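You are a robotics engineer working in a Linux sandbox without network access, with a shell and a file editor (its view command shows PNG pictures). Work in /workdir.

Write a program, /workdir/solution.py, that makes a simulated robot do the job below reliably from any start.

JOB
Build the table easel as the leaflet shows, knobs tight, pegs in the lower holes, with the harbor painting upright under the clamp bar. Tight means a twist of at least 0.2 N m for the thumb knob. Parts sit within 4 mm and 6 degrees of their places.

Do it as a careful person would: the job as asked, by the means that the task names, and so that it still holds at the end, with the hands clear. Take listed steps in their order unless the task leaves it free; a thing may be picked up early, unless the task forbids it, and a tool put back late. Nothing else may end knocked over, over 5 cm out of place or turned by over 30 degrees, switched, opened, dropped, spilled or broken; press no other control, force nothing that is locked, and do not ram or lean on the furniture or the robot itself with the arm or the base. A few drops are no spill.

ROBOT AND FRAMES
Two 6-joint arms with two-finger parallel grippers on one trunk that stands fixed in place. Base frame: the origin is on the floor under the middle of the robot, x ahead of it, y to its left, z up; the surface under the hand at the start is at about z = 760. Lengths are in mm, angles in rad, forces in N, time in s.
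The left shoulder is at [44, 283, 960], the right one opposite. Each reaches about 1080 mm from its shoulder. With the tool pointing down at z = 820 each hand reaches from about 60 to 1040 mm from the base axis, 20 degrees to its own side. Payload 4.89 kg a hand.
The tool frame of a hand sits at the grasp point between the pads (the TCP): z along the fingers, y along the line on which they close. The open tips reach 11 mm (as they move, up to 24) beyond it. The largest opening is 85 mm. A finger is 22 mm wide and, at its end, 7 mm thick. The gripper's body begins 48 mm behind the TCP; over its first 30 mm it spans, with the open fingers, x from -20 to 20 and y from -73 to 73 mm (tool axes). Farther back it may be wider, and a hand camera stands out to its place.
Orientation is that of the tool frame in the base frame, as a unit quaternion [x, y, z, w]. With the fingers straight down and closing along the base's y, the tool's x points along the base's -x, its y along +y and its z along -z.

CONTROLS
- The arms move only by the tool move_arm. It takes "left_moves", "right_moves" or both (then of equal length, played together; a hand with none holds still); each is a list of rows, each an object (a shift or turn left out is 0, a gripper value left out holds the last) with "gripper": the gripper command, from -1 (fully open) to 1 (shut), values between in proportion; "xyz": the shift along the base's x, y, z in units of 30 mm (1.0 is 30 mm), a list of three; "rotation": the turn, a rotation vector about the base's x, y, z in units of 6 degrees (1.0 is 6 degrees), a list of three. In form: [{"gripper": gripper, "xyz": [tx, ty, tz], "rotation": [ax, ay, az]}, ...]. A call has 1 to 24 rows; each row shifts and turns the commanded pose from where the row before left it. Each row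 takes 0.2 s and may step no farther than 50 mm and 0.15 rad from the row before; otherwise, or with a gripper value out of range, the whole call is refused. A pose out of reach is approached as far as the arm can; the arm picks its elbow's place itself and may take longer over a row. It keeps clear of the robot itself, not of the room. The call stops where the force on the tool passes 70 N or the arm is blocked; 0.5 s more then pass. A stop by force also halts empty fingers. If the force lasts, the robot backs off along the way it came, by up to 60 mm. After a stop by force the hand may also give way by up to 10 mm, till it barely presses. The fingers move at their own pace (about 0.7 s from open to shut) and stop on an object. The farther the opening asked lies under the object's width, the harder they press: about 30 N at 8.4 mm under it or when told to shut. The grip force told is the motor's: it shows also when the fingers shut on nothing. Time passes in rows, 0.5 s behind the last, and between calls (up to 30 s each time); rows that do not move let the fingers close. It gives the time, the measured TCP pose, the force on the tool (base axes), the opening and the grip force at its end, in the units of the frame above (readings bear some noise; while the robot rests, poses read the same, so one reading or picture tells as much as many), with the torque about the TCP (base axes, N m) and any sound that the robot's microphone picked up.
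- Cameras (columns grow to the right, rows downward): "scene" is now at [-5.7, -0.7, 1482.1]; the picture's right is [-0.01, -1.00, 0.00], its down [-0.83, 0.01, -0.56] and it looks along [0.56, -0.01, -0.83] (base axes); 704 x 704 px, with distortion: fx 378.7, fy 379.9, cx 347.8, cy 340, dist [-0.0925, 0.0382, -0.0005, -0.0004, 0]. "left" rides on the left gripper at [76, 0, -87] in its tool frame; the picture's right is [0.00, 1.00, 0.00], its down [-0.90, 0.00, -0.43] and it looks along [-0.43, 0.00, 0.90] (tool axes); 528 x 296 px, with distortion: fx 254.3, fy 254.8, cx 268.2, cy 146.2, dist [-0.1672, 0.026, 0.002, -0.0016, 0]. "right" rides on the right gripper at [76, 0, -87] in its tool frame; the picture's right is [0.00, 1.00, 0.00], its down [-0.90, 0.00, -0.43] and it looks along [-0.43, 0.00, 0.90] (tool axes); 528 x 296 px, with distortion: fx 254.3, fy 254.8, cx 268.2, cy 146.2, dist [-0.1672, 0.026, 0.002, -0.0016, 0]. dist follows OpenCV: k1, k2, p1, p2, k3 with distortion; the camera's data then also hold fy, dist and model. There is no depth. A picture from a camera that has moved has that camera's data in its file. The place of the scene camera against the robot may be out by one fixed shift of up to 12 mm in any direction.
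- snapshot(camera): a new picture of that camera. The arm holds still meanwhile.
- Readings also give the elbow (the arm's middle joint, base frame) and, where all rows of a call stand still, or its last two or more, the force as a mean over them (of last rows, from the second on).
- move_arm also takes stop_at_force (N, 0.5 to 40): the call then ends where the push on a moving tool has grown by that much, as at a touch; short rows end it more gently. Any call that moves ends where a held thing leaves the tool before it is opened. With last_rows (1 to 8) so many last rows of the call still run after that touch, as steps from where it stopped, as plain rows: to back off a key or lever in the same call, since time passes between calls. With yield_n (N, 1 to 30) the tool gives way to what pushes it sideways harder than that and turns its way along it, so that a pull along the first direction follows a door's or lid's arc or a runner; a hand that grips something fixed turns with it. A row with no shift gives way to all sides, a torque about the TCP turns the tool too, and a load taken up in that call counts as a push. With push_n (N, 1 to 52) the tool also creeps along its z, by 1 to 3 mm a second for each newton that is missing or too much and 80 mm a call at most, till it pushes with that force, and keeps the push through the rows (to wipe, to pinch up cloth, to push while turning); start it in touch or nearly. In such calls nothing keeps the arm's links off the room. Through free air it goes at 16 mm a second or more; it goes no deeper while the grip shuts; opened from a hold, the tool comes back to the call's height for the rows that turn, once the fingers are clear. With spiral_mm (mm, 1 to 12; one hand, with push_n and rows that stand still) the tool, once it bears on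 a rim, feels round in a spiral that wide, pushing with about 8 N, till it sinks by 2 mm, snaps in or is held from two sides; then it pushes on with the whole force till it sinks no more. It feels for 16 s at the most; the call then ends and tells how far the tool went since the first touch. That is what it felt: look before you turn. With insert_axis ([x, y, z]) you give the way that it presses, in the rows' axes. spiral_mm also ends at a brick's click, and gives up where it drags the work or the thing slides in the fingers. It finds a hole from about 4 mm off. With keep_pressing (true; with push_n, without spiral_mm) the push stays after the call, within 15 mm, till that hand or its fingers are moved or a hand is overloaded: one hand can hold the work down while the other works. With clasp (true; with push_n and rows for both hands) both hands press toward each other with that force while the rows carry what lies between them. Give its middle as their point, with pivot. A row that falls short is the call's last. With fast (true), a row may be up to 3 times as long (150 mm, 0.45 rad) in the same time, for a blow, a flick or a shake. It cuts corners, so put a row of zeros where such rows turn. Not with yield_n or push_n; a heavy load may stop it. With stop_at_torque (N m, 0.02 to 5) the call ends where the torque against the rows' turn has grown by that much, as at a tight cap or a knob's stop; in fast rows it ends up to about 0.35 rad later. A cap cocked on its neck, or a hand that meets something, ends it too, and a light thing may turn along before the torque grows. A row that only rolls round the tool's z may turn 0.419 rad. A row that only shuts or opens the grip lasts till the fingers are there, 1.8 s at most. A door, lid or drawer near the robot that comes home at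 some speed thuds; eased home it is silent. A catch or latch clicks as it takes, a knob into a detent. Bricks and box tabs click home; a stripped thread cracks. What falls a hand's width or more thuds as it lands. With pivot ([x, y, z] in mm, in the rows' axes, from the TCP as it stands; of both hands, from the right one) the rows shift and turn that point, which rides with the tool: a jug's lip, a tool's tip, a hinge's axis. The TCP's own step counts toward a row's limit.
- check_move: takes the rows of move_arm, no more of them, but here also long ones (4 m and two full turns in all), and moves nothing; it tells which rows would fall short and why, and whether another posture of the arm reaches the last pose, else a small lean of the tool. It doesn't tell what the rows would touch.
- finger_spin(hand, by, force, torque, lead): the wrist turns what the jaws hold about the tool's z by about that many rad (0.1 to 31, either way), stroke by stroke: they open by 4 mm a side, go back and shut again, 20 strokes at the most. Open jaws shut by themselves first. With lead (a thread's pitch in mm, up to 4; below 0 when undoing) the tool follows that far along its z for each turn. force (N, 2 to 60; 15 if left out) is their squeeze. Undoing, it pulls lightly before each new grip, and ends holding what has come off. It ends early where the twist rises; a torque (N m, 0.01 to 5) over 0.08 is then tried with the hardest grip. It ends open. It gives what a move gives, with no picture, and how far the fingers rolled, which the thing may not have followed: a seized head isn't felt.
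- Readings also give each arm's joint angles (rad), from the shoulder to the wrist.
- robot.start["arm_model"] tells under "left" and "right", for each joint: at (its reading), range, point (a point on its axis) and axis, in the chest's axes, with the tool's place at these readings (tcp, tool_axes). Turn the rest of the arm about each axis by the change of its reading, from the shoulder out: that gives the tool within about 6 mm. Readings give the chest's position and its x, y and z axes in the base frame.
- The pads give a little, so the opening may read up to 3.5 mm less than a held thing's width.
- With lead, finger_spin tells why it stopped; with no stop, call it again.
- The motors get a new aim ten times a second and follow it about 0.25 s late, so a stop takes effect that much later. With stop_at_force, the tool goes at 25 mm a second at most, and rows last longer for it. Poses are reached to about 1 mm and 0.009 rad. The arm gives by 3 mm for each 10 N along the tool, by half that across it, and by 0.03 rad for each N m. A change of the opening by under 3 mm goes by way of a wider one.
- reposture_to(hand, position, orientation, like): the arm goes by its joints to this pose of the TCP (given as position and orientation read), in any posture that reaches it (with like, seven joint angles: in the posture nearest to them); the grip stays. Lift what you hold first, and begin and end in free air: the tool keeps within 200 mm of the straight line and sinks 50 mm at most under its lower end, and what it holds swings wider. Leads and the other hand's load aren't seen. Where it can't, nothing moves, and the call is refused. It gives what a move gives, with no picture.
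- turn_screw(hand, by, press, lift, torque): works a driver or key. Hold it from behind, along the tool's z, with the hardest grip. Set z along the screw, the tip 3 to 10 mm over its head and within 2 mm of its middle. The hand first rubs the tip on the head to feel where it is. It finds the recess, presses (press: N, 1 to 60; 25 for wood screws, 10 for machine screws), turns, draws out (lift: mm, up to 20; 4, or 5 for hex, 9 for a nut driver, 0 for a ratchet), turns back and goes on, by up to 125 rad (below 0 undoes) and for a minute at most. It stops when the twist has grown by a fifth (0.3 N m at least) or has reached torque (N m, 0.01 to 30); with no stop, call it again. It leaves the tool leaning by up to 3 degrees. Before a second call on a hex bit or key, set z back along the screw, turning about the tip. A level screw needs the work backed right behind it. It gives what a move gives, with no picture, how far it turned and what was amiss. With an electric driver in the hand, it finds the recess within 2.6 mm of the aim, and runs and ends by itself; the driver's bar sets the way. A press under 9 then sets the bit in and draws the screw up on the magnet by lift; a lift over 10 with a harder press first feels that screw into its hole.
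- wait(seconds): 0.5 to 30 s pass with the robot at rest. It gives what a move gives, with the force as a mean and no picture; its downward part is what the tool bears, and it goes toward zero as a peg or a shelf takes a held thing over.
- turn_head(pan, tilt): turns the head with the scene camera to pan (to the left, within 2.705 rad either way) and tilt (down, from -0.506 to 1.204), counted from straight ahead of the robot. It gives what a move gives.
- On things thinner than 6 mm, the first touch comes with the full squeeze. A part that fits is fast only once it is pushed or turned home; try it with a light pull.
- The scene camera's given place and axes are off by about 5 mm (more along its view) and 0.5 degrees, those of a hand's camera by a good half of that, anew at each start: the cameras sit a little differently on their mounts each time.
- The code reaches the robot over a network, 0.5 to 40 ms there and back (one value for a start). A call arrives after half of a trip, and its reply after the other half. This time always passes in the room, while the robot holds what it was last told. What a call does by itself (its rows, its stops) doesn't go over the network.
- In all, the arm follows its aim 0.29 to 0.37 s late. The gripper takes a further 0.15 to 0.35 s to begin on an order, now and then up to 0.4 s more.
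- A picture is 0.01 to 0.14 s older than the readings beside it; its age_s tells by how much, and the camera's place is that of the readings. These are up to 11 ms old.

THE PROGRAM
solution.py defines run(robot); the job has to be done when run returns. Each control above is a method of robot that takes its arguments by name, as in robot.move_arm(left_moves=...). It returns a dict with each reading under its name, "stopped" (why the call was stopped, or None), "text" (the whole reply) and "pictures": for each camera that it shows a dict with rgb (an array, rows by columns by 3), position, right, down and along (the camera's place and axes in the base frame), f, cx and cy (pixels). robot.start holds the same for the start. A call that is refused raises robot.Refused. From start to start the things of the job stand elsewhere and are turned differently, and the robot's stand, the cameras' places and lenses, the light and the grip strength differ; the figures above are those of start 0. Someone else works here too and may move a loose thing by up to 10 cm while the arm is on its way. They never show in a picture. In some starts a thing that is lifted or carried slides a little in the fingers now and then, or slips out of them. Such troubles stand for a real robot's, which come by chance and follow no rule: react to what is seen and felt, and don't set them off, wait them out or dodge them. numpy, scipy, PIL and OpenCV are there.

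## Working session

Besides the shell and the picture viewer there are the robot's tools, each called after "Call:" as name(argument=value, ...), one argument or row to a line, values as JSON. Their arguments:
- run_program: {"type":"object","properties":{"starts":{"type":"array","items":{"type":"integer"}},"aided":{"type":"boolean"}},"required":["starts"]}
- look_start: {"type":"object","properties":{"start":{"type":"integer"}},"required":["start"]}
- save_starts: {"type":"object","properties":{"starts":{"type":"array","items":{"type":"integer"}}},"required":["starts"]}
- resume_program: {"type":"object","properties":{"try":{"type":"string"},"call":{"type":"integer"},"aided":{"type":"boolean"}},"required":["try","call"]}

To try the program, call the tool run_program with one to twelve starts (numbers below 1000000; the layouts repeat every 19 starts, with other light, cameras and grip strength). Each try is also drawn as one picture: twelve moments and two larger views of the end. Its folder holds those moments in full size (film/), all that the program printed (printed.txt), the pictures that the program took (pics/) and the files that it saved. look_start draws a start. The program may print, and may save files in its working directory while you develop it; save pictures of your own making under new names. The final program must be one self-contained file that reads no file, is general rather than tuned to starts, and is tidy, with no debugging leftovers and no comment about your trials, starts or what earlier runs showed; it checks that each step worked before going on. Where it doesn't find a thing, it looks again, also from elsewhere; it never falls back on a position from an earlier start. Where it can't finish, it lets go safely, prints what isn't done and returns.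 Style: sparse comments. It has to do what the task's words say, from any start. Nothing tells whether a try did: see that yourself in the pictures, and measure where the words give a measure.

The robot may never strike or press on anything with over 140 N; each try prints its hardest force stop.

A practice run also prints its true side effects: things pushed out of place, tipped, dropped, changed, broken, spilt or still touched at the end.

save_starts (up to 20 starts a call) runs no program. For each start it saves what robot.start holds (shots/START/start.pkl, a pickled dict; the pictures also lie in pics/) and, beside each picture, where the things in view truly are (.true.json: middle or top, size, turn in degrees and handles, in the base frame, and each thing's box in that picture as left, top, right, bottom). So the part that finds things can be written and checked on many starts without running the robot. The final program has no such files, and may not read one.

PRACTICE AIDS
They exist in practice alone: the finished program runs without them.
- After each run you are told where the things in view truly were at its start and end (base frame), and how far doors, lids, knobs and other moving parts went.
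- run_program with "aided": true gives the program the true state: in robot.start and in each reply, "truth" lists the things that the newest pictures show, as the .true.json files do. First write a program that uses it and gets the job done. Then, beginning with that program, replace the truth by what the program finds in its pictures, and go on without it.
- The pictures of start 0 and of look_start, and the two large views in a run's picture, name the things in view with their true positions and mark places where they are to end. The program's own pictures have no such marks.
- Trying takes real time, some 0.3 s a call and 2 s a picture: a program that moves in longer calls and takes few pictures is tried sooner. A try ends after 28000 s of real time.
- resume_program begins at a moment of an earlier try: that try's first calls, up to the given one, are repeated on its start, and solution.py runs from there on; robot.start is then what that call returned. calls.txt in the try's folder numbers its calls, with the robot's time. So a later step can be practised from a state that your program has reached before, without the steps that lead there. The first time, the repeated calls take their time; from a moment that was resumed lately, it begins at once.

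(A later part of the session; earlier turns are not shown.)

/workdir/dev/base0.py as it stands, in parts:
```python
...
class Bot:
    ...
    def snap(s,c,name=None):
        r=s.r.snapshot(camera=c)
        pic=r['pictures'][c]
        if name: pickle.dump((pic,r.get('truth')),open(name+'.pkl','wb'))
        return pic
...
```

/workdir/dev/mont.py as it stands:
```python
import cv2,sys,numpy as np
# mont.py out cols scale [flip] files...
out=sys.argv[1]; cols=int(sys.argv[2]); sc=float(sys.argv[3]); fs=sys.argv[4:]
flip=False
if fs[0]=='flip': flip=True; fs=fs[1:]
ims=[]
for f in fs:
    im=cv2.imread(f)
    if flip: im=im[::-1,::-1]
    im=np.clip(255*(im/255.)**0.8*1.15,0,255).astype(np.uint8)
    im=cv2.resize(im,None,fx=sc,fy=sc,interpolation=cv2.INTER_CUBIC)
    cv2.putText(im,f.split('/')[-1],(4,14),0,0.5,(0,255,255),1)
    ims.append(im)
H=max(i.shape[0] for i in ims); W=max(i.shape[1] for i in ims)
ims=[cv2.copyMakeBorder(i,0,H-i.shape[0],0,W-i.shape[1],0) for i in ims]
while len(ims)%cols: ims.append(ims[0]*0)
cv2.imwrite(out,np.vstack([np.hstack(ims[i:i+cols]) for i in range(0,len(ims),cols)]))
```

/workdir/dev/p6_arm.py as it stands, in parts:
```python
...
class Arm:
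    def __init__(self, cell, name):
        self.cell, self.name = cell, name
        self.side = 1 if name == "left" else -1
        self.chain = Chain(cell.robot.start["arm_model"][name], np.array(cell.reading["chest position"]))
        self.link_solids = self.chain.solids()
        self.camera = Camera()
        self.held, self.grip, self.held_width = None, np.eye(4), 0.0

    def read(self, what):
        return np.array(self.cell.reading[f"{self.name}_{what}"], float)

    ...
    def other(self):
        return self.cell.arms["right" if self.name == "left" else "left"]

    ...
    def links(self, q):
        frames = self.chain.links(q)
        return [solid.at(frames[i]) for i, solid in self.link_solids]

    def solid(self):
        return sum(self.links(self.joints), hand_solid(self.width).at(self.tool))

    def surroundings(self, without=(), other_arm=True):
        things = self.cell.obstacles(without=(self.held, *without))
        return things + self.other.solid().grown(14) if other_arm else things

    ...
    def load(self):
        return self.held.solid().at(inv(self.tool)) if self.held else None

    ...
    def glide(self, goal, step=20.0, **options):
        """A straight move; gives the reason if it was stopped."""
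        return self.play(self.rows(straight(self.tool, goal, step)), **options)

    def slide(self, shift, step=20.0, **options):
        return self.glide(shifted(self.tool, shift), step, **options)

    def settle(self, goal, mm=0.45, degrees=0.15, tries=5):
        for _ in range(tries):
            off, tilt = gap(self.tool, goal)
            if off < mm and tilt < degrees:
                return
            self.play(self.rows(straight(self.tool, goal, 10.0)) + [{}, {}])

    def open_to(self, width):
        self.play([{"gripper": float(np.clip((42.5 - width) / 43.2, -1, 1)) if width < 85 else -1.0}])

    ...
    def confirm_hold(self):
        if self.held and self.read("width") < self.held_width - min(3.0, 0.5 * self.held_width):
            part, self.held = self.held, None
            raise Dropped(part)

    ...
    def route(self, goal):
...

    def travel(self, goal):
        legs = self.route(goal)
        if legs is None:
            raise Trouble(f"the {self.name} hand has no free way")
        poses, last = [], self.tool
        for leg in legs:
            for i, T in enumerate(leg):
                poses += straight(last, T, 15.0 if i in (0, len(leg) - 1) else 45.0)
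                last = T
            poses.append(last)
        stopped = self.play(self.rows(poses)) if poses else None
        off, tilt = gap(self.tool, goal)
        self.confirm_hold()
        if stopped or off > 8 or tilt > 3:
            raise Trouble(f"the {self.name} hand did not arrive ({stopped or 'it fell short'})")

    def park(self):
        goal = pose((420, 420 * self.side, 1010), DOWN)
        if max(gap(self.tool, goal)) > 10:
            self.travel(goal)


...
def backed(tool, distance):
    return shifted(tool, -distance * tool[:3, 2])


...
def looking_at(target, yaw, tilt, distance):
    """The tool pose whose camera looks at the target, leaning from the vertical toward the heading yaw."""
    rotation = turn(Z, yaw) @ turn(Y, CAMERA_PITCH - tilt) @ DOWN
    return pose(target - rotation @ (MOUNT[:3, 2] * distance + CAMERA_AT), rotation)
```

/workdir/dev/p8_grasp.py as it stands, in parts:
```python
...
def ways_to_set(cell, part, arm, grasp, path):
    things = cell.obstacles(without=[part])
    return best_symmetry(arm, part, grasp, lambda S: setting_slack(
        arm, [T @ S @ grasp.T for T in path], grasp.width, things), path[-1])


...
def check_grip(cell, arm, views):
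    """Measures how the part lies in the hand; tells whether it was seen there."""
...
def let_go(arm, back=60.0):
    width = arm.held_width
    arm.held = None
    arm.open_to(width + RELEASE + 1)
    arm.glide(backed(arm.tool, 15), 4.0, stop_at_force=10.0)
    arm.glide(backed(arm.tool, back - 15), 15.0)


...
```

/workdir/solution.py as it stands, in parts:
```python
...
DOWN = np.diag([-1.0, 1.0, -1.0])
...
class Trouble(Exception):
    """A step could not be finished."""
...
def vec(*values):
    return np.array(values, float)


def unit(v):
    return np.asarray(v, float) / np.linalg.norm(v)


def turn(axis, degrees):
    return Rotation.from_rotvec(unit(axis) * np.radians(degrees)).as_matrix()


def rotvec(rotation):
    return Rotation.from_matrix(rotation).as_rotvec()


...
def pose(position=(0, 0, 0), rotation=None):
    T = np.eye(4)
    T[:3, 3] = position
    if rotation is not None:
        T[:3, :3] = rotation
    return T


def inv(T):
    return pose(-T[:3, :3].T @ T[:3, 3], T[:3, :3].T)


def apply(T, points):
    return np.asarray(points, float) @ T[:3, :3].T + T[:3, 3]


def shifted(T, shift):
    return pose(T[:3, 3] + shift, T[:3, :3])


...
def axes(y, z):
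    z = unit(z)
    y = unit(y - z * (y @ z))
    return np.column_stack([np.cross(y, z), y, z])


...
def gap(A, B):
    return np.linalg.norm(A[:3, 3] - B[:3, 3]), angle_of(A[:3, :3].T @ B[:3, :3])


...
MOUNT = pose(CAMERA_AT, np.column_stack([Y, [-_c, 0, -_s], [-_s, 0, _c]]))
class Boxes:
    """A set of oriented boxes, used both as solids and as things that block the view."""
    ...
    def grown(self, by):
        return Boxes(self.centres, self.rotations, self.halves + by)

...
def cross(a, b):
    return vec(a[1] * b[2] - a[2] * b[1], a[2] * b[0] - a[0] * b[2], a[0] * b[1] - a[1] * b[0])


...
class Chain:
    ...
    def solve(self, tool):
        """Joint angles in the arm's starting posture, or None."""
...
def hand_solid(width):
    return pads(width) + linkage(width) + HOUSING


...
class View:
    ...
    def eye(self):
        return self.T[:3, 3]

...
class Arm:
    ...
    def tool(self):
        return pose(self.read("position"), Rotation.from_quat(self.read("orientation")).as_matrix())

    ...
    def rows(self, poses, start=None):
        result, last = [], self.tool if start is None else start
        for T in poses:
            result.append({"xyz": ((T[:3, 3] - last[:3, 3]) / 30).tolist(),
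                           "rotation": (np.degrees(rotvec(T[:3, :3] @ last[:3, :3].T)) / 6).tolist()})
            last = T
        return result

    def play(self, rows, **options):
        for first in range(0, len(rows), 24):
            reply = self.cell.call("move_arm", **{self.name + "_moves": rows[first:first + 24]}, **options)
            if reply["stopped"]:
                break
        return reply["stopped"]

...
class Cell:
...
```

```bash
cd /workdir/dev; cat > p9_job.py <<'E'


# ---------------------------------------------------------------- joining parts

class Joint:
    """Where a part goes. mouth() is a frame at the place of first contact, with z along the way out."""

    def __init__(self, part, owner, guides, mouth, seat, depth, span=40.0, push=6.0):
        self.part, self.owner, self.guides, self.mouth = part, owner, guides, mouth
        self.seat, self.depth, self.span, self.push = seat, depth, span, push

    def at(self, height):
        """The part's pose at this height over its seat."""
        return self.mouth() @ pose((0, 0, height - self.depth)) @ self.seat

    def path(self):
        return [self.at(h) for h in np.linspace(self.depth + HOVER, 0, 2 + int(self.depth / 40))]

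    def height(self):
        return apply(inv(self.mouth()), self.part.T[:3, 3] - self.at(0)[:3, 3] + self.mouth()[:3, 3])[2]

    def watch(self, count=1, avoid=Boxes()):
        return dict(parts=self.guides, focus=self.mouth()[:3, 3], distance=170 + self.span / 2, radius=self.span)


HOVER = 14.0


def measure(cell, joint, arm):
    """Takes the exact place of what the part is to be joined to; gives the pictures."""
    for _ in range(3):
        views = cell.look(arm, joint.guides, joint.mouth()[:3, 3], 170 + joint.span / 2, joint.span)
        if all([cell.track(guide, views) for guide in joint.guides]):
            return views
        cell.refind(cell.base)
        if cell.rail.placed:
            cell.inspect(cell.base)
    raise Trouble(f"the place for the {joint.part.name} is not to be seen")


def bring(cell, joint, arm):
    """Carries the part to just over its place, with the other hand watching; gives the pictures of the place."""
    part, watcher = joint.part, arm.other
    views = measure(cell, joint, watcher)
    choice = ways_to_set(cell, part, arm, Grasp(inv(arm.grip), arm.held_width, 0), joint.path())
    if choice is None:
        raise Trouble(f"the {part.name} cannot be brought to its place with this grasp")
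    arm.grip = arm.grip @ inv(choice.symmetry)
    part.T = arm.tool @ arm.grip
    tools = [T @ inv(arm.grip) for T in joint.path()]
    swept = sum((arm.solid_at(T) + arm.load().at(T) for T in tools + [backed(tools[-1], 60)]), Boxes())
    here, part.T = part.T, joint.path()[0]
    spots = cell.viewpoints(watcher, joint.guides + [part], joint.mouth()[:3, 3], 170 + joint.span / 2, joint.span,
                            [(tools[0] @ MOUNT)[:3, 3]], swept)
    part.T = here
    if not watcher.travel_to_any(spots):
        watcher.park()
    arm.travel(tools[0])
    return views


def align(cell, joint, arm, views):
    """Corrects the hand by what both cameras see; tells whether the place is still where it was measured."""
    for _ in range(4):
        arm.confirm_hold()
        fresh = cell.snap(arm, arm.other)
        check_grip(cell, arm, fresh)
        for guide in joint.guides:
            fit = Fit(guide, guide.T, fresh, (0.5,) * 6, (3, 2.5))
            log("still", guide.name, fit, guide.T)
            if fit.length > 60 and not fit.good:
                return False
        goal = joint.at(joint.depth + HOVER / 2) @ inv(arm.grip)
        aside = joint.at(joint.height()) @ inv(arm.grip)
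        off, tilt = gap(arm.tool, aside)
        log("align", off, tilt, joint.height() - joint.depth)
        arm.settle(aside if off > 3 else goal)
        if off < 1.0 and tilt < 1.0:
            break
    return True


def enter(joint, arm):
    """Feels the part into the mouth of its place; tells whether it went in."""
    way = min(joint.depth, 7.0)
    for ring, count in ((0.0, 1), (1.1, 6), (2.2, 10)):
        for k in range(count):
            offset = joint.mouth()[:3, :3] @ turn(Z, 360 * k / count) @ X * ring
            arm.settle(shifted(joint.at(joint.depth + 2.5), offset) @ inv(arm.grip), 0.35)
            stopped = arm.glide(shifted(joint.at(joint.depth - way), offset) @ inv(arm.grip), 0.8, stop_at_force=2.5)
            log("enter", ring, k, stopped, joint.height() - joint.depth, arm.read("contact_force"), arm.read("ft_torque"))
            arm.confirm_hold()
            if joint.height() < joint.depth - way + 2.5:
                return True
            arm.slide(joint.mouth()[:3, 2] * (joint.depth + 2.5 - joint.height()), 2.0)
    return False


def drive(joint, arm):
    """Slides the part home; tells whether it got there."""
    out = joint.mouth()[:3, 2]
    if joint.height() > 8:
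        stopped = arm.slide(-out * (joint.height() - 6), 3.0, stop_at_force=joint.push)
        log("slide", stopped, joint.height(), arm.read("contact_force"), arm.read("ft_torque"))
    stopped = arm.slide(-out * (joint.height() + 8), 0.9, stop_at_force=joint.push)
    log("home", stopped, joint.height(), arm.read("contact_force"), arm.read("ft_torque"))
    return joint.height() < 12


def screw(cell, joint, arm):
    stopped = arm.slide(-Z * (joint.height() + 1), 0.7, stop_at_force=2.0)
    log("touch", stopped, joint.height(), arm.read("contact_force"))
    cell.snap(arm.other)
    arm.other.park()
    arm.held = None
    for _ in range(4):
        reply = cell.call("finger_spin", hand=arm.name, by=12.0, torque=0.35, lead=1.0)
        log(reply["text"])
        if reply["stopped"]:
            break
    joint.part.T = joint.at(0)
    arm.slide(40 * Z)
    return True


def mount(cell, joint):
    part = joint.part
    arm = fetch(cell, part, joint.path())
    checkpoint(cell, "held " + part.name)
    for _ in range(3):
        if align(cell, joint, arm, bring(cell, joint, arm)):
            break
    if part.shape is KNOB:
        screw(cell, joint, arm)
    else:
        enter(joint, arm) and drive(joint, arm)
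        let_go(arm)
    cell.track(part, cell.snap(arm, arm.other))
    log("result", inv(joint.at(0)) @ part.T)
    part.placed = True
    joint.owner.carried.append(part)


def post_tops(cell):
    """A frame between the posts' upper ends."""
    left, right = sorted(cell.posts, key=lambda post: apply(inv(cell.rail.T), post.middle)[0])
    ends = [apply(post.T, POST_LENGTH * Z) for post in (left, right)]
    z = unit(left.T[:3, 2] + right.T[:3, 2])
    return pose(np.mean(ends, 0), axes(np.cross(z, ends[1] - ends[0]), z))


def peg_hole(cell, post):
    front = -post.T[:3, 1] * np.sign(post.T[:3, 1] @ cell.rail.T[:3, 1])
    return pose(apply(post.T, PEG_HOLE * Z) + 7 * front, axes(post.T[:3, 2], front))


def joints(cell):
    base, rail, tops = cell.base, cell.rail, functools.partial(post_tops, cell)
    yield Joint(rail, base, [base], lambda: base.T @ pose(STUD_HEIGHT * Z), np.eye(4), STUD_HEIGHT, 125)
    for knob, side in zip(cell.knobs, (1, -1)):
        yield Joint(knob, base, [base], lambda: base.T @ pose((side * STUD_X, 0, STUD_HEIGHT)), np.eye(4),
                    STUD_HEIGHT - FLANGE, 60)
    for post, side in zip(cell.posts, (1, -1)):
        yield Joint(post, rail, [rail], lambda: rail.T @ MOUTH @ pose(side * POST_X * X), np.eye(4), SOCKET_DEPTH)
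    for peg, post in zip(cell.pegs, cell.posts):
        yield Joint(peg, post, [post], lambda: peg_hole(cell, post), pose(rotation=turn(X, -90)), 24.0)
    yield Joint(cell.ledge, rail, cell.posts, tops, np.eye(4), POST_LENGTH - PEG_HOLE - 7.5, 70)


def run(robot):
    cell = Cell(robot)
    if not restore(cell):
        cell.survey()
    for joint in joints(cell):
        if not joint.part.placed:
            checkpoint(cell, joint.part.name)
            mount(cell, joint)
    checkpoint(cell, "end")
    for arm in cell.arms.values():
        arm.park()
E
cat > x_dev.py <<'E'


import pickle, base64, time, traceback
np.set_printoptions(precision=2, suppress=True, linewidth=200)
COUNT = [0]
NOW = [0]
def log(*a):
    out = []
    for i, x in enumerate(a):
        if isinstance(x, Fit):
            D = inv(a[i + 1]) @ x.T
            out.append("sup %.2f weak %.2f len %d d=%s r=%s" % (x.support, x.weakest, x.length, D[:3, 3].round(1), np.degrees(rotvec(D[:3, :3])).round(1)))
        elif isinstance(x, np.ndarray) and x.shape == (4, 4):
            if i == 0 or not isinstance(a[i - 1], Fit):
                out.append("%s r=%s" % (x[:3, 3].round(1), np.degrees(rotvec(x[:3, :3])).round(1)))
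        elif isinstance(x, tuple):
            out.append(str(np.array(x)))
        elif isinstance(x, (float, np.floating)):
            out.append("%.2f" % x)
        else:
            out.append(str(x))
    print("[%d %ds]" % (COUNT[0], NOW[0]), *out, flush=True)
_call = Cell.call
def call(self, name, **k):
    COUNT[0] += 1
    r = _call(self, name, **k)
    NOW[0] = r.get("time", NOW[0])
    if "heard" in r["text"] or "sound" in r["text"]:
        log("SOUND", [l for l in r["text"].split("\n") if "heard" in l or "sound" in l])
    return r
Cell.call = call
def checkpoint(cell, name):
    cell.call("wait", seconds=0.5)
    P = cell.parts
    state = dict(count=COUNT[0], parts=[(p.T, p.placed, [P.index(c) for c in p.carried]) for p in P], leaflet=cell.leaflet.T,
                 boards=[b.T for b in cell.boards], fixtures=vars(cell.fixtures), model=cell.robot.start["arm_model"],
                 arms={n: (vars(a.camera), P.index(a.held) if a.held else None, a.grip, a.held_width) for n, a in cell.arms.items()})
    pickle.dump(state, open("state_%04d.pkl" % COUNT[0], "wb"))
    log("== checkpoint", name)
def restore(cell):
    if not STATE:
        return False
    s, P = STATE, cell.parts
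    COUNT[0] = s["count"]
    for p, (T, placed, carried) in zip(P, s["parts"]):
        p.T, p.placed, p.carried = T, placed, [P[i] for i in carried]
    cell.leaflet.T, cell.fixtures, cell.unknown = s["leaflet"], Boxes(**s["fixtures"]), Boxes()
    cell.boards = [Part("board", BOARD) for _ in range(2)]
    for b, T in zip(cell.boards, s["boards"]):
        b.T = T
    for n, (cam, held, grip, width) in s["arms"].items():
        a = cell.arms[n]
        vars(a.camera).update(cam)
        a.held, a.grip, a.held_width = None if held is None else P[held], grip, width
    return True
_fetch = fetch
def fetch(cell, part, *a, **k):
    for arm in cell.arms.values():
        if arm.held is part:
            return arm
    return _fetch(cell, part, *a, **k)
_run = run
def run(robot):
    if STATE:
        robot.start["arm_model"] = STATE["model"]
    try:
        _run(robot)
    except Exception:
        print(traceback.format_exc()[-900:])
    log("cpu", time.process_time())
    open("done.txt", "w").write("x")
    print(".\n" * TAIL)
E
cat > build.py <<'E'
import sys,glob,base64
src=''.join(open(f).read() for f in sorted(glob.glob('/workdir/dev/p[0-9]_*.py')))
state='None'
if len(sys.argv)>2:
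    state='pickle.loads(base64.b64decode(%r))'%base64.b64encode(open('/workdir/runs/%s/state_%04d.pkl'%(sys.argv[1],int(sys.argv[2])),'rb').read())
extra=open(sys.argv[3]).read() if len(sys.argv)>3 else ''
open('/workdir/solution.py','w').write(src+extra+open('/workdir/dev/x_dev.py').read()+'\nTAIL = 0\nSTATE = '+state+'\n')
E
python - <<'E'
s=open('p6_arm.py').read()
s=s.replace('''    def surroundings(''','''    def solid_at(self, tool):
        q = self.chain.solve(tool)
        return sum([] if q is None else self.links(q), hand_solid(self.width).at(tool))

    def surroundings(''')
s=s.replace('''    def travel(self, goal):
        legs = self.route(goal)
        if legs is None:
            raise Trouble(f"the {self.name} hand has no free way")
        poses''','''    def travel_to_any(self, goals):
        """Goes to the first of the goals to which there is a free way; tells whether there was one."""
        for goal in goals[:8]:
            legs = self.route(goal)
            if legs is not None:
                self.follow(legs, goal)
                return True
        return False

    def travel(self, goal):
        if not self.travel_to_any([goal]):
            raise Trouble(f"the {self.name} hand has no free way")

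    def follow(self, legs, goal):
        poses''')
open('p6_arm.py','w').write(s)
s=open('p7_cell.py').read()
a=s.index('    def stand_by'); b=s.index('    def track')
s=s[:a]+'''    def look(self, arm, parts, focus, distance, radius, count=2):
        views = []
        if arm.width < 80:
            arm.open_to(85)
        for _ in range(count):
            if arm.travel_to_any(self.viewpoints(arm, parts, focus, distance, radius, [view.eye for view in views])):
                views += self.snap(arm)
        return views

'''+s[b:]
s=s.replace('''            goal = looking_at(target, swing - yaw * arm.side, tilt, distance)
            if arm.route(goal) is not None:
                arm.travel(goal)
''','''            if arm.travel_to_any([looking_at(target, swing - yaw * arm.side, tilt, distance)]):
''')
s=s.replace("hiding = arm.surroundings() + avoid.grown(14), sum(self.things().values(), arm.other.solid() + avoid)","hiding = arm.surroundings() + avoid.grown(14), sum(self.things().values(), arm.other.solid() + hidden)")
s=s.replace("unlike=(), avoid=Boxes()):","unlike=(), avoid=Boxes(), hidden=Boxes()):")
open('p7_cell.py','w').write(s)
s=open('p9_job.py').read()
s=s.replace("[(tools[0] @ MOUNT)[:3, 3]], swept)","[(tools[0] @ MOUNT)[:3, 3]], swept, arm.solid_at(tools[0]))")
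a=s.index("\n    def watch("); b=s.index("\n\nHOVER =")
s=s[:a]+s[b:]
open('p9_job.py','w').write(s)
E
cd ..; python dev/build.py; python -c "
exec(open('solution.py').read())
print([len(s.grasps) for s in (RAIL,POST,LEDGE,CLAMP,TOP,PEG,KNOB)])"
```

```text
[26, 270, 286, 312, 150, 14, 8]
```

Call:
run_program(
  starts=[0],
)

```text
start 0: the program ran to its end; ended at 1040 s after 352 calls; force stops 0; side effects: easel post1 is still touched; picture: runs/006_start0/film.png
truly, at the start (base frame, mm): easel base middle [660.0, -2.0, 779.0], turned -81.0 degrees; socket rail middle [752.0, 318.0, 796.0], turned -92.0 degrees; easel post middle [572.0, 324.0, 783.0], turned -92.0 degrees; stop peg middle [621.0, -364.0, 775.0], turned -90.0 degrees; easel post middle [625.0, 322.0, 783.0], turned -92.0 degrees; stop peg middle [621.0, -414.0, 775.0], turned -90.0 degrees; easel ledge middle [685.0, 320.0, 787.0], turned -92.0 degrees; harbor painting middle [736.0, -250.0, 782.0], turned -90.0 degrees; clamp bar middle [642.0, -250.0, 780.0], turned -90.0 degrees; top rail middle [583.0, -250.0, 787.0], turned -90.0 degrees; thumb knob middle [724.0, -518.0, 770.0], turned 167.0 degrees; thumb knob middle [644.0, -480.0, 770.0], turned -20.0 degrees; easel post board middle [663.0, 321.0, 768.0], turned -92.0 degrees; easel knob board middle [678.0, -300.0, 770.0], turned -90.0 degrees; easel leaflet middle [922.0, 0.0, 895.0], turned -90.0 degrees
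truly, at the end (base frame, mm): easel base middle [660.0, -2.0, 779.0], turned -81.0 degrees; socket rail middle [659.0, -3.0, 808.0], turned -81.0 degrees; easel post middle [572.0, 324.0, 783.0], turned -92.0 degrees; stop peg middle [621.0, -364.0, 775.0], turned -90.0 degrees; easel post middle [625.0, 322.0, 833.0], turned -92.0 degrees; stop peg middle [621.0, -414.0, 775.0], turned -90.0 degrees; easel ledge middle [685.0, 320.0, 787.0], turned -92.0 degrees; harbor painting middle [736.0, -250.0, 782.0], turned -90.0 degrees; top rail middle [583.0, -250.0, 787.0], turned -90.0 degrees; thumb knob middle [643.0, 101.0, 802.0], turned 28.0 degrees; easel post board middle [663.0, 321.0, 768.0], turned -92.0 degrees; easel leaflet middle [922.0, 0.0, 895.0], turned -90.0 degrees; medium round brush middle [940.0, 565.0, 765.0], turned 2.0 degrees
truly, parts that move: watercolour set lid turns from 0 (shut) to 184 (open) degrees: -0 at the start, -0 to -0 on the way, -0 at the end
.008
strokes: 5
[312 963s] time: 963.7
left_position: [420.1, 421.1, 1009.0]
left_orientation: [-0.001, 1.0, 0.0, -0.001]
left_contact_force: [-0.2, 0.7, 0.4]
left_mean force: [-0.18, 0.01, -0.1]
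left_ft_torque: [0.01, -0.01, 0.03]
left_width: 85.1
left_gripper_force: 0.1
left_joint angles: [-0.382, -0.34, 0.0, 2.194, 1.852, 1.573, -0.38]
left_elbow: [-68.3, 360.7, 1359.9]
right_position: [643.7, 101.2, 826.2]
right_orientation: [-0.237, 0.971, 0.002, -0.019]
right_contact_force: [1.2, 0.2, -0.2]
right_mean force: [0.08, 0.06, -0.08]
right_ft_torque: [-0.02, -0.04, -0.03]
right_width: 40.2
right_gripper_force: 0.0
right_joint angles: [0.552, 0.862, 0.0, 1.143, 1.972, 1.555, 0.073]
right_elbow: [332.0, -245.2, 1235.9]
chest position: [-0.1, 0.1, 960.0]
chest axes: [[1.0, 0.0, 0.0], [0.0, 1.0, 0.0], [0.0, 0.0, 1.0]]
head pan, tilt: [0.002, 0.799]
fingers rolled: 4.887
strokes: 4
stopped: the twist at the wrist rose to the torque asked for
[316 966s] track knob sup 0.40 weak 0.36 len 192 d=[ 0.2  0.3 -0.5] r=[-0.  -0.7 -0.3]
[316 966s] result [0. 0. 0.] r=[0. 0. 0.]
[317 967s] == checkpoint post
[326 992s] track post sup 0.81 weak 0.72 len 1330 d=[0.6 0.3 0.2] r=[ 0.2 -0.2  1.4]
[326 992s] plan post right 2.21 0.50 [[  0.     1.     0.  ]
 [  0.   -14.23 160.  ]] False
[333 1014s] track post sup 0.90 weak 0.87 len 539 d=[-1.   1.1  0.4] r=[ 0.2 -0.  -0.1]
[343 1028s] descent None [1.98 0.27]
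[349 1036s] shut 21.90 22 [-0.1 -0.6  0.4]
[352 1040s] == checkpoint held post
[352 1040s] track socket rail sup 0.00 weak 0.00 len 0 d=[0. 0. 0.] r=[-0. -0. -0.]
olution.py", line 1574, in bring
    views = measure(cell, joint, watcher)
  File "solution.py", line 1565, in measure
    cell.refind(cell.base)
    ~~~~~~~~~~~^^^^^^^^^^^
  File "solution.py", line 1306, in refind
    fit = self.search_table(part, views) if stage else search(
                                                       ~~~~~~^
        part, views, place[0] + vec(-260, 260), place[1] + vec(-260, 260))
        ^^^^^^^^^^^^^^^^^^^^^^^^^^^^^^^^^^^^^^^^^^^^^^^^^^^^^^^^^^^^^^^^^^
  File "solution.py", line 877, in search
    for score, place, yaw in blobs(colour_map(part, views, grid), grid, length, width, 3):
                                   ~~~~~~~~~~^^^^^^^^^^^^^^^^^^^
  File "solution.py", line 822, in colour_map
    return (total / (weights + 0.05)).astype(np.float32) ** 2
           ^^^^^^^^^^^^^^^^^^^^^^^^^^^^^^^^^
AttributeError: 'float' object has no attribute 'astype'

[352 1040s] cpu 120.76
```

```bash
cd /workdir; grep -vE '^(left_|right_|chest|head)' runs/006_start0/printed.txt | head -120 | cut -c1-170; wc -l solution.py dev/p*.py
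```

```text
[90 215s] == checkpoint socket rail
[97 229s] track socket rail sup 0.66 weak 0.63 len 2233 d=[-0.4 -0.3 -0.7] r=[-0.5  0.  -0.2]
[97 229s] plan socket rail left 4.81 0.00 [[ 0.   -0.21 -0.98]
 [ 0.    6.12 49.72]] False
[102 241s] track socket rail sup 0.59 weak 0.54 len 1273 d=[ 0.1 -1.5  0.2] r=[-1.8 -0.  -0. ]
[108 249s] descent None [1.15 0.13]
[111 253s] shut 30.10 30 [ 0.5 -0.2 -1.1]
[114 257s] == checkpoint held socket rail
[121 274s] track base sup 0.73 weak 0.71 len 2253 d=[ 0.4  0.1 -0.3] r=[ 0.2  0.  -0.1]
[127 289s] grip socket rail sup 0.51 weak 0.45 len 1722 d=[0.7 1.3 1.8] r=[ 0.7 -0.5  0. ]
[127 289s] still base sup 0.54 weak 0.50 len 2023 d=[0.3 0.1 0.1] r=[ 0. -0. -0.]
[127 289s] align 1.80 0.95 17.47
[135 298s] grip socket rail sup 0.47 weak 0.42 len 1793 d=[-0.1 -0.3 -0.1] r=[-0.1  0.1  0.1]
[135 298s] still base sup 0.55 weak 0.51 len 1947 d=[ 0.3 -0.  -0.1] r=[-0.2 -0.   0. ]
[135 298s] align 1.04 0.19 6.56
[143 306s] grip socket rail sup 0.48 weak 0.42 len 1807 d=[ 0.1 -0.  -0.2] r=[ 0.1  0.  -0.1]
[143 306s] still base sup 0.55 weak 0.51 len 1945 d=[0.3 0.  0. ] r=[-0.1 -0.  -0. ]
[143 306s] align 1.09 0.29 6.53
[151 314s] grip socket rail sup 0.47 weak 0.42 len 1773 d=[0.  0.1 0.2] r=[-0. -0. -0.]
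[151 314s] still base sup 0.54 weak 0.50 len 1959 d=[ 0.3  0.1 -0. ] r=[-0.1 -0.  -0. ]
[151 314s] align 0.79 0.42 7.51
[162 331s] enter 0.00 0 None -6.23 [-0.1  0.3 -1.1] [-0.01  0.    0.04]
[163 333s] slide None 4.17 [-0.4  0.5 -1.7] [ 0.    0.02 -0.02]
[164 335s] home stopped in row 10 (left hand): the force on the tool changed by as much as was asked; the commanded pose now lies on the row's line, as far along as the t
[170 340s] track socket rail sup 0.32 weak 0.15 len 374 d=[-393.4  -14.7   18.7] r=[-0.8  5.1 -5.4]
[170 340s] result [ 0.5 -0.4  0.9] r=[ 0.2 -0.2  0. ]
[171 342s] == checkpoint knob
[182 370s] identify knob sup 0.60 weak 0.55 len 553 d=[ 0.4 -0.6  0. ] r=[-4.4 -0.8  2.7]
[182 370s] plan knob right 5.60 0.00 [[ 0.    0.   -1.  ]
 [ 0.    0.   32.99]] False
[187 382s] track knob sup 0.60 weak 0.55 len 113 d=[-0.1  0.1  0. ] r=[ 0. -0.  0.]
[197 396s] descent None [2.18 0.31]
[203 404s] shut 26.80 26 [ 0.3  0.4 -0.2]
[206 408s] == checkpoint held knob
[215 427s] track base sup 0.59 weak 0.45 len 2044 d=[-0.6 -0.3 -0. ] r=[-0.2  0.2  0.1]
[220 435s] grip knob sup 0.27 weak 0.23 len 252 d=[ 0.6 -2.7  0.8] r=[-7.3 -0.1  0. ]
[220 435s] still base sup 0.53 weak 0.31 len 2165 d=[ 0.5  0.4 -0. ] r=[ 0.4  0.1 -0.1]
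[220 435s] align 2.89 0.26 13.64
[228 443s] grip knob sup 0.28 weak 0.22 len 245 d=[ 0.4 -1.4  0.6] r=[-3.3  0.   0. ]
[228 443s] still base sup 0.52 weak 0.31 len 2123 d=[0.3 0.6 0.1] r=[ 0.3 -0.  -0.1]
[228 443s] align 0.34 0.23 6.84
[234 453s] touch stopped in row 12 (right hand): the force on the tool changed by as much as was asked; the commanded pose now lies on the row's line, as far along as the
[239 514s] time: 514.7
fingers rolled: 12.008
strokes: 6
[240 560s] time: 560.4
fingers rolled: 12.008
strokes: 5
[241 613s] time: 613.5
fingers rolled: 12.008
strokes: 5
[242 650s] time: 650.5
fingers rolled: 4.538
strokes: 4
stopped: the twist at the wrist rose to the torque asked for
[246 652s] track knob sup 0.48 weak 0.28 len 190 d=[ 0.9 -1.   0.3] r=[ 0.3  1.2 -0.1]
[246 652s] result [0. 0. 0.] r=[0. 0. 0.]
[247 654s] == checkpoint knob
[259 681s] identify knob sup 0.48 weak 0.43 len 533 d=[-0.5 -1.4  0.1] r=[  -5.7   -8.2 -169.6]
[259 681s] plan knob right 5.69 0.00 [[ 0.    0.   -1.  ]
 [ 0.    0.   32.99]] False
[264 692s] track knob sup 0.62 weak 0.52 len 130 d=[-0.3  0.4 -0. ] r=[ 0.2  0.  -0. ]
[274 706s] descent None [0.57 0.39]
[280 714s] shut 26.70 26 [-0.2 -0.1  0.4]
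[283 717s] == checkpoint held knob
[290 733s] track base sup 0.62 weak 0.55 len 1770 d=[ 1.3 -0.7 -0. ] r=[ 0.2 -0.1 -0.2]
[298 759s] grip knob sup 0.39 weak 0.31 len 255 d=[ 0.4 -0.4  0.3] r=[ 1.4  0.8 -0. ]
[298 759s] still base sup 0.57 weak 0.47 len 1630 d=[ 0.2 -0.1  0.2] r=[ 0.3  0.1 -0.1]
[298 759s] align 0.20 0.36 14.45
[304 769s] touch stopped in row 12 (right hand): the force on the tool changed by as much as was asked; the commanded pose now lies on the row's line, as far along as the
[309 822s] time: 822.0
fingers rolled: 12.008
strokes: 5
[310 874s] time: 874.8
fingers rolled: 12.008
strokes: 5
[311 927s] time: 927.4
fingers rolled: 12.008
strokes: 5
[312 963s] time: 963.7
fingers rolled: 4.887
strokes: 4
stopped: the twist at the wrist rose to the torque asked for
[316 966s] track knob sup 0.40 weak 0.36 len 192 d=[ 0.2  0.3 -0.5] r=[-0.  -0.7 -0.3]
[316 966s] result [0. 0. 0.] r=[0. 0. 0.]
[317 967s] == checkpoint post
[326 992s] track post sup 0.81 weak 0.72 len 1330 d=[0.6 0.3 0.2] r=[ 0.2 -0.2  1.4]
[326 992s] plan post right 2.21 0.50 [[  0.     1.     0.  ]
 [  0.   -14.23 160.  ]] False
[333 1014s] track post sup 0.90 weak 0.87 len 539 d=[-1.   1.1  0.4] r=[ 0.2 -0.  -0.1]
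[343 1028s] descent None [1.98 0.27]
[349 1036s] shut 21.90 22 [-0.1 -0.6  0.4]
[352 1040s] == checkpoint held post
[352 1040s] track socket rail sup 0.00 weak 0.00 len 0 d=[0. 0. 0.] r=[-0. -0. -0.]
olution.py", line 1574, in bring
    views = measure(cell, joint, watcher)
  File "solution.py", line 1565, in measure
    cell.refind(cell.base)
    ~~~~~~~~~~~^^^^^^^^^^^
  File "solution.py", line 1306, in refind
    fit = self.search_table(part, views) if stage else search(
                                                       ~~~~~~^
        part, views, place[0] + vec(-260, 260), place[1] + vec(-260, 260))
        ^^^^^^^^^^^^^^^^^^^^^^^^^^^^^^^^^^^^^^^^^^^^^^^^^^^^^^^^^^^^^^^^^^
  File "solution.py", line 877, in search
    for score, place, yaw in blobs(colour_map(part, views, grid), grid, length, width, 3):
                                   ~~~~~~~~~~^^^^^^^^^^^^^^^^^^^
  File "solution.py", line 822, in colour_map
    return (total / (weights + 0.05)).astype(np.float32) ** 2
           ^^^^^^^^^^^^^^^^^^^^^^^^^^^^^^^^^
AttributeError: 'float' object has no attribute 'astype'

[352 1040s] cpu 120.76

  1785 solution.py
   170 dev/p1_geom.py
   126 dev/p2_kin.py
   201 dev/p3_view.py
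   226 dev/p4_shape.py
   176 dev/p5_fit.py
   213 dev/p6_arm.py
   216 dev/p7_cell.py
   205 dev/p8_grasp.py
   177 dev/p9_job.py
  3495 total
```

View /workdir/runs/006_start0/film.png

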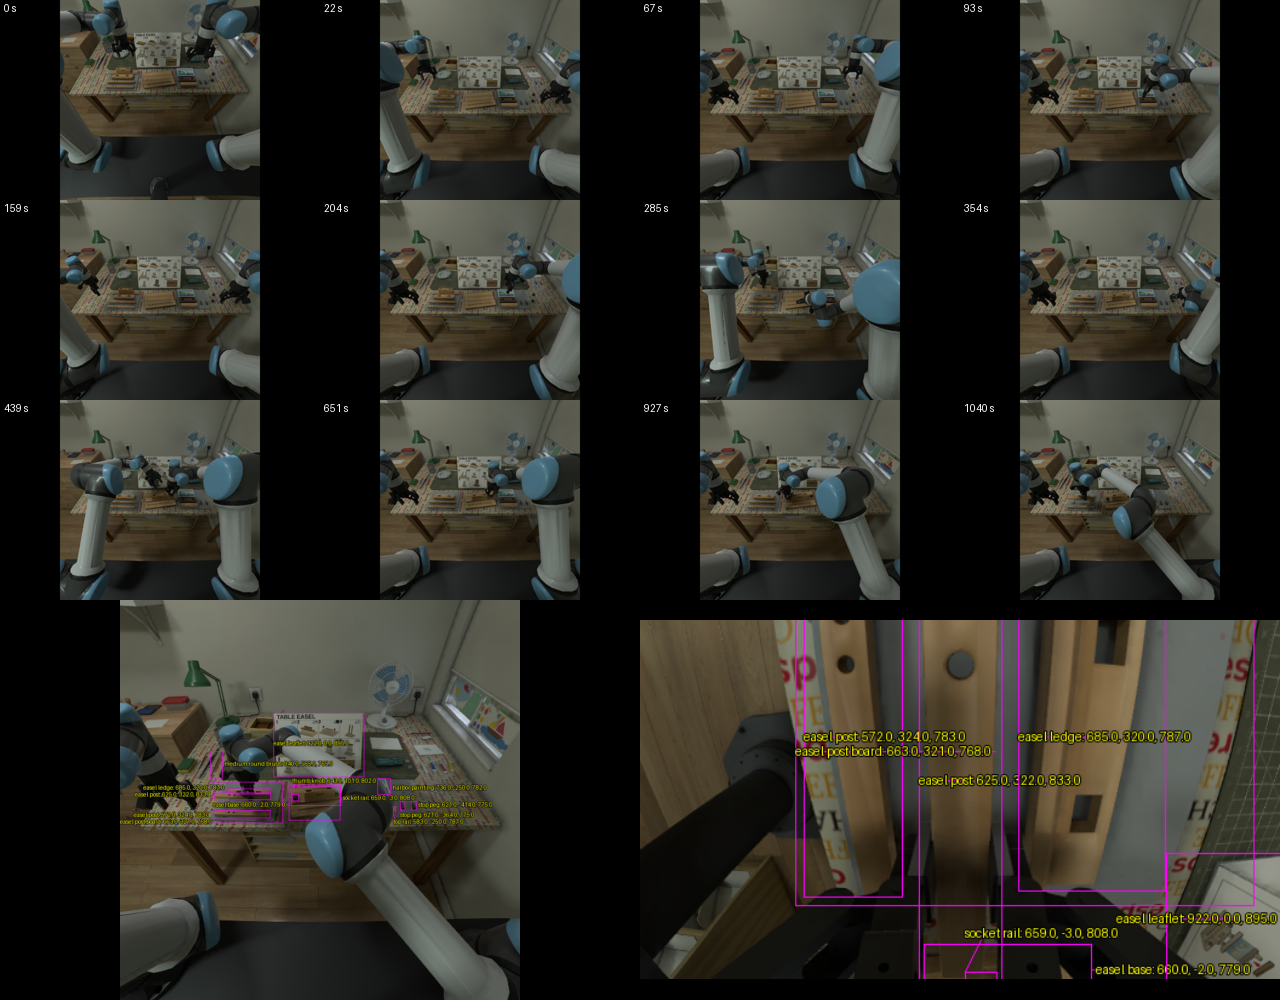

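```bash
cd /workdir; ls runs/006_start0/pics | grep png | tr '\n' ' '; sed -n 100,135p runs/006_start0/calls.txt | cut -c1-150; python -c "
import pickle
s=pickle.load(open('shots/0/start.pkl','rb'))
print(s['arm_model']['left']['range'])
s=pickle.load(open('runs/006_start0/state_0090.pkl','rb'))
from scipy.spatial.transform import Rotation as R
for n,a in s['arms'].items(): print(n,a[0]['correction'][:3,3],R.from_matrix(a[0]['correction'][:3,:3]).as_rotvec(degrees=True))
"; cd runs/006_start0/pics; python /workdir/dev/mont.py /workdir/pics/m.png 3 1 flip 102_left.png 12[67]_*.png 21[9]_*.png 220*.png 29[78]*.png 236*.png 333*.png
```

```text
000_left.png 000_right.png 000_scene.png 007_scene.png 011_left.png 015_left.png 019_left.png 024_left.png 029_left.png 033_left.png 038_right.png 042_right.png 046_right.png 051_right.png 056_right.png 060_right.png 065_left.png 068_left.png 072_left.png 077_left.png 082_left.png 085_left.png 090_right.png 094_right.png 097_right.png 102_right.png 105_right.png 109_right.png 115_left.png 120_left.png 126_left.png 131_left.png 142_right.png 147_right.png 153_left.png 154_right.png 161_left.png 162_right.png 170_left.png 171_right.png 178_left.png 179_right.png 199_left.png 200_right.png 206_right.png 210_right.png 213_right.png 219_right.png 229_right.png 245_left.png 249_left.png 253_right.png 254_left.png 262_right.png 263_left.png 271_left.png 284_right.png 285_left.png 290_right.png 294_right.png 298_right.png 304_right.png 313_right.png 326_left.png 331_left.png 338_right.png 339_left.png 348_left.png 360_right.png 361_left.png 368_left.png 372_left.png 379_right.png 388_right.png 100 240.1 s move_arm
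101 241.1 s wait
102 241.1 s snapshot
103 242.7 s move_arm
104 243.8 s move_arm
105 245.1 s move_arm
106 246.2 s wait
107 246.2 s snapshot
108 249.3 s move_arm
109 250.7 s move_arm
110 252.0 s move_arm
111 253.5 s move_arm
112 254.8 s move_arm
113 256.3 s move_arm
114 257.4 s wait
115 262.5 s move_arm
116 263.5 s wait
117 263.5 s snapshot
118 269.8 s move_arm
119 273.4 s move_arm
120 274.4 s wait
121 274.4 s snapshot
122 280.9 s move_arm
123 284.8 s move_arm
124 288.6 s move_arm
125 289.6 s wait
126 289.7 s snapshot
127 289.7 s snapshot
128 291.8 s move_arm
129 293.1 s move_arm
130 294.4 s move_arm
131 295.8 s move_arm
132 297.1 s move_arm
133 298.1 s wait
134 298.1 s snapshot
135 298.1 s snapshot
[[-2.96706, 2.96706], [-1.65806, 1.95477], [0.0, 0.0], [0.03491, 2.86234], [-1.15192, 4.76475], [-2.96706, 2.96706], [-3.05433, 3.05433]]
left [-1.5976375   1.25113906  3.17971389] [0.01250174 0.23227184 0.06220093]
right [ 2.41007189  2.48522123 -2.69899491] [-0.23976664 -0.10598044  0.05643952][ WARN:0@0.023] global loadsave.cpp:275 findDecoder imread_('102_left.png'): can't open/read file: check file path/integrity
Traceback (most recent call last):
  File "/workdir/dev/mont.py", line 9, in <module>
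    if flip: im=im[::-1,::-1]
                ~~^^^^^^^^^^^
TypeError: 'NoneType' object is not subscriptable
```

View /workdir/pics/m.png

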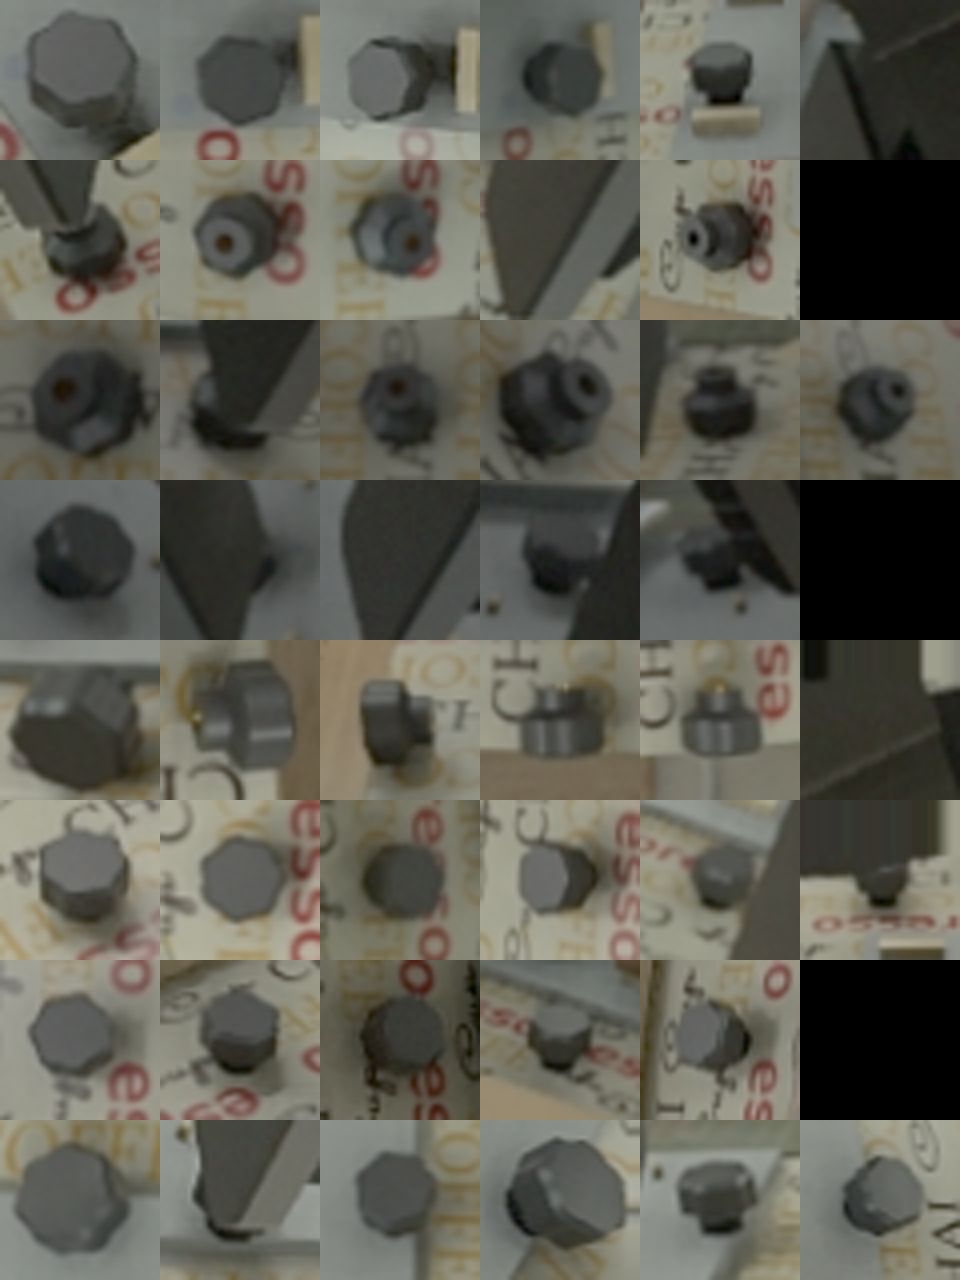

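```bash
cd /workdir/runs/006_start0/pics; python /workdir/dev/mont.py /workdir/pics/m.png 3 1 flip 126_left.png 153_left.png 154_right.png 253_right.png 254_left.png 271_left.png 338_right.png 339_left.png 379_right.png
```

```text
(no output)
```

View /workdir/pics/m.png

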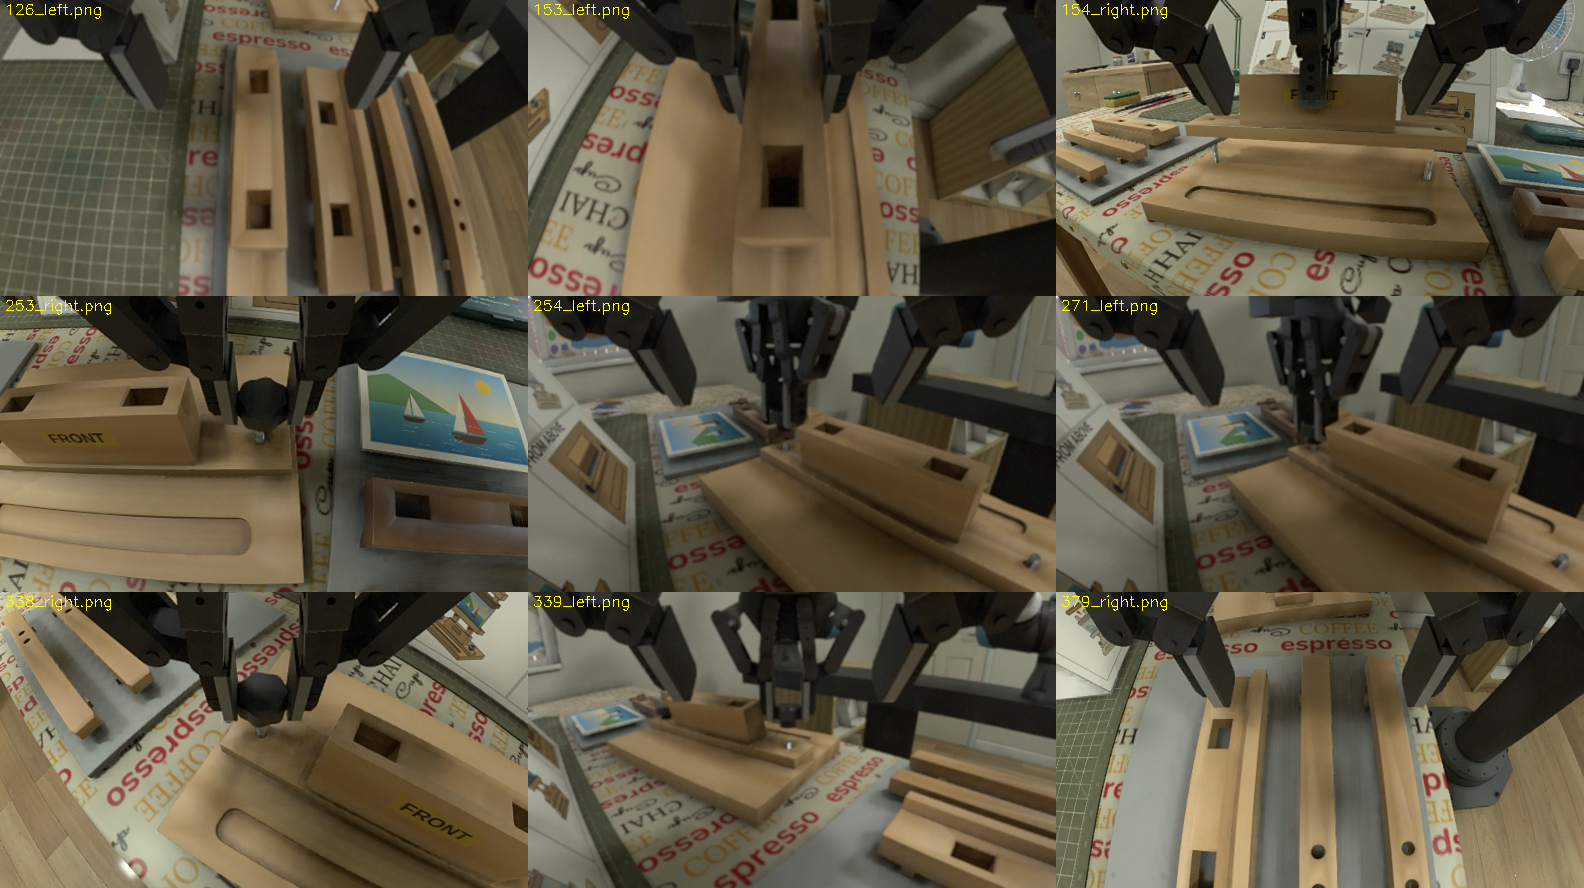

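```bash
cd /workdir; cat > dev/e_settle.py <<'E'

def run(robot):
    c=Cell(robot); L,R=c.arms['left'],c.arms['right']
    L.park(); R.park()
    def err(a,g): return np.r_[a.tool[:3,3]-g[:3,3],np.degrees(rotvec(a.tool[:3,:3]@g[:3,:3].T))].round(2)
    for g in (pose((660,-100,900),turn(Z,20)@DOWN),pose((700,-40,960),turn(Y,-40)@DOWN)):
        R.travel(g); print('arrive',err(R,g))
        for k in range(1,5):
            h=shifted(g,-3*k*Z); R.glide(h,1.5); print('seg',err(R,h))
        for k in range(5,9):
            h=shifted(g,-3*k*Z); R.glide(h,1.0,stop_at_force=3); print('guard',err(R,h))
        c.call('wait',seconds=1); print('wait',err(R,h))
        h=shifted(h,vec(1,1,0))
        for k in range(5):
            R.play(R.rows([h])); print('A',err(R,h))
        h=shifted(h,vec(-1,1,0))
        for k in range(5):
            R.play(R.rows([pose(h[:3,3],R.tool[:3,:3])])); print('B',err(R,h))
        h=shifted(h,vec(-1,-1,0))
        for k in range(3):
            R.play(R.rows([shifted(h,4*Z),shifted(h,4*Z),shifted(h,2*Z),h])); print('C',err(R,h))
        t=c.reading['time']; R.open_to(30); print(c.reading['time']-t,err(R,h))
    g=pose((660,-100,900),turn(Z,150)@DOWN); R.travel(g); print(R.joints)
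    t=c.reading['time']; R.play([{'rotation':[0,0,-3.99]}]*12); print(c.reading['time']-t,R.joints,c.reading['stopped'],R.tool[:3,3])
    t=c.reading['time']; R.play([{'rotation':[0,0,3.99]}]*12,stop_at_torque=0.2); print(c.reading['time']-t,R.joints,c.reading['stopped'],R.tool[:3,3])
    t=c.reading['time']; R.play([{'rotation':[0,0,-2]}]*24,stop_at_torque=0.1); print(c.reading['time']-t,R.joints,c.reading['stopped'],R.tool[:3,3])
E
python - <<'E'
import glob
src=''.join(open(f).read() for f in sorted(glob.glob('/workdir/dev/p[0-9]_*.py')))
open('/workdir/solution.py','w').write(src+'\nnp.set_printoptions(precision=2,suppress=True)\n'+open('/workdir/dev/e_settle.py').read())
E
```

```text
(no output)
```

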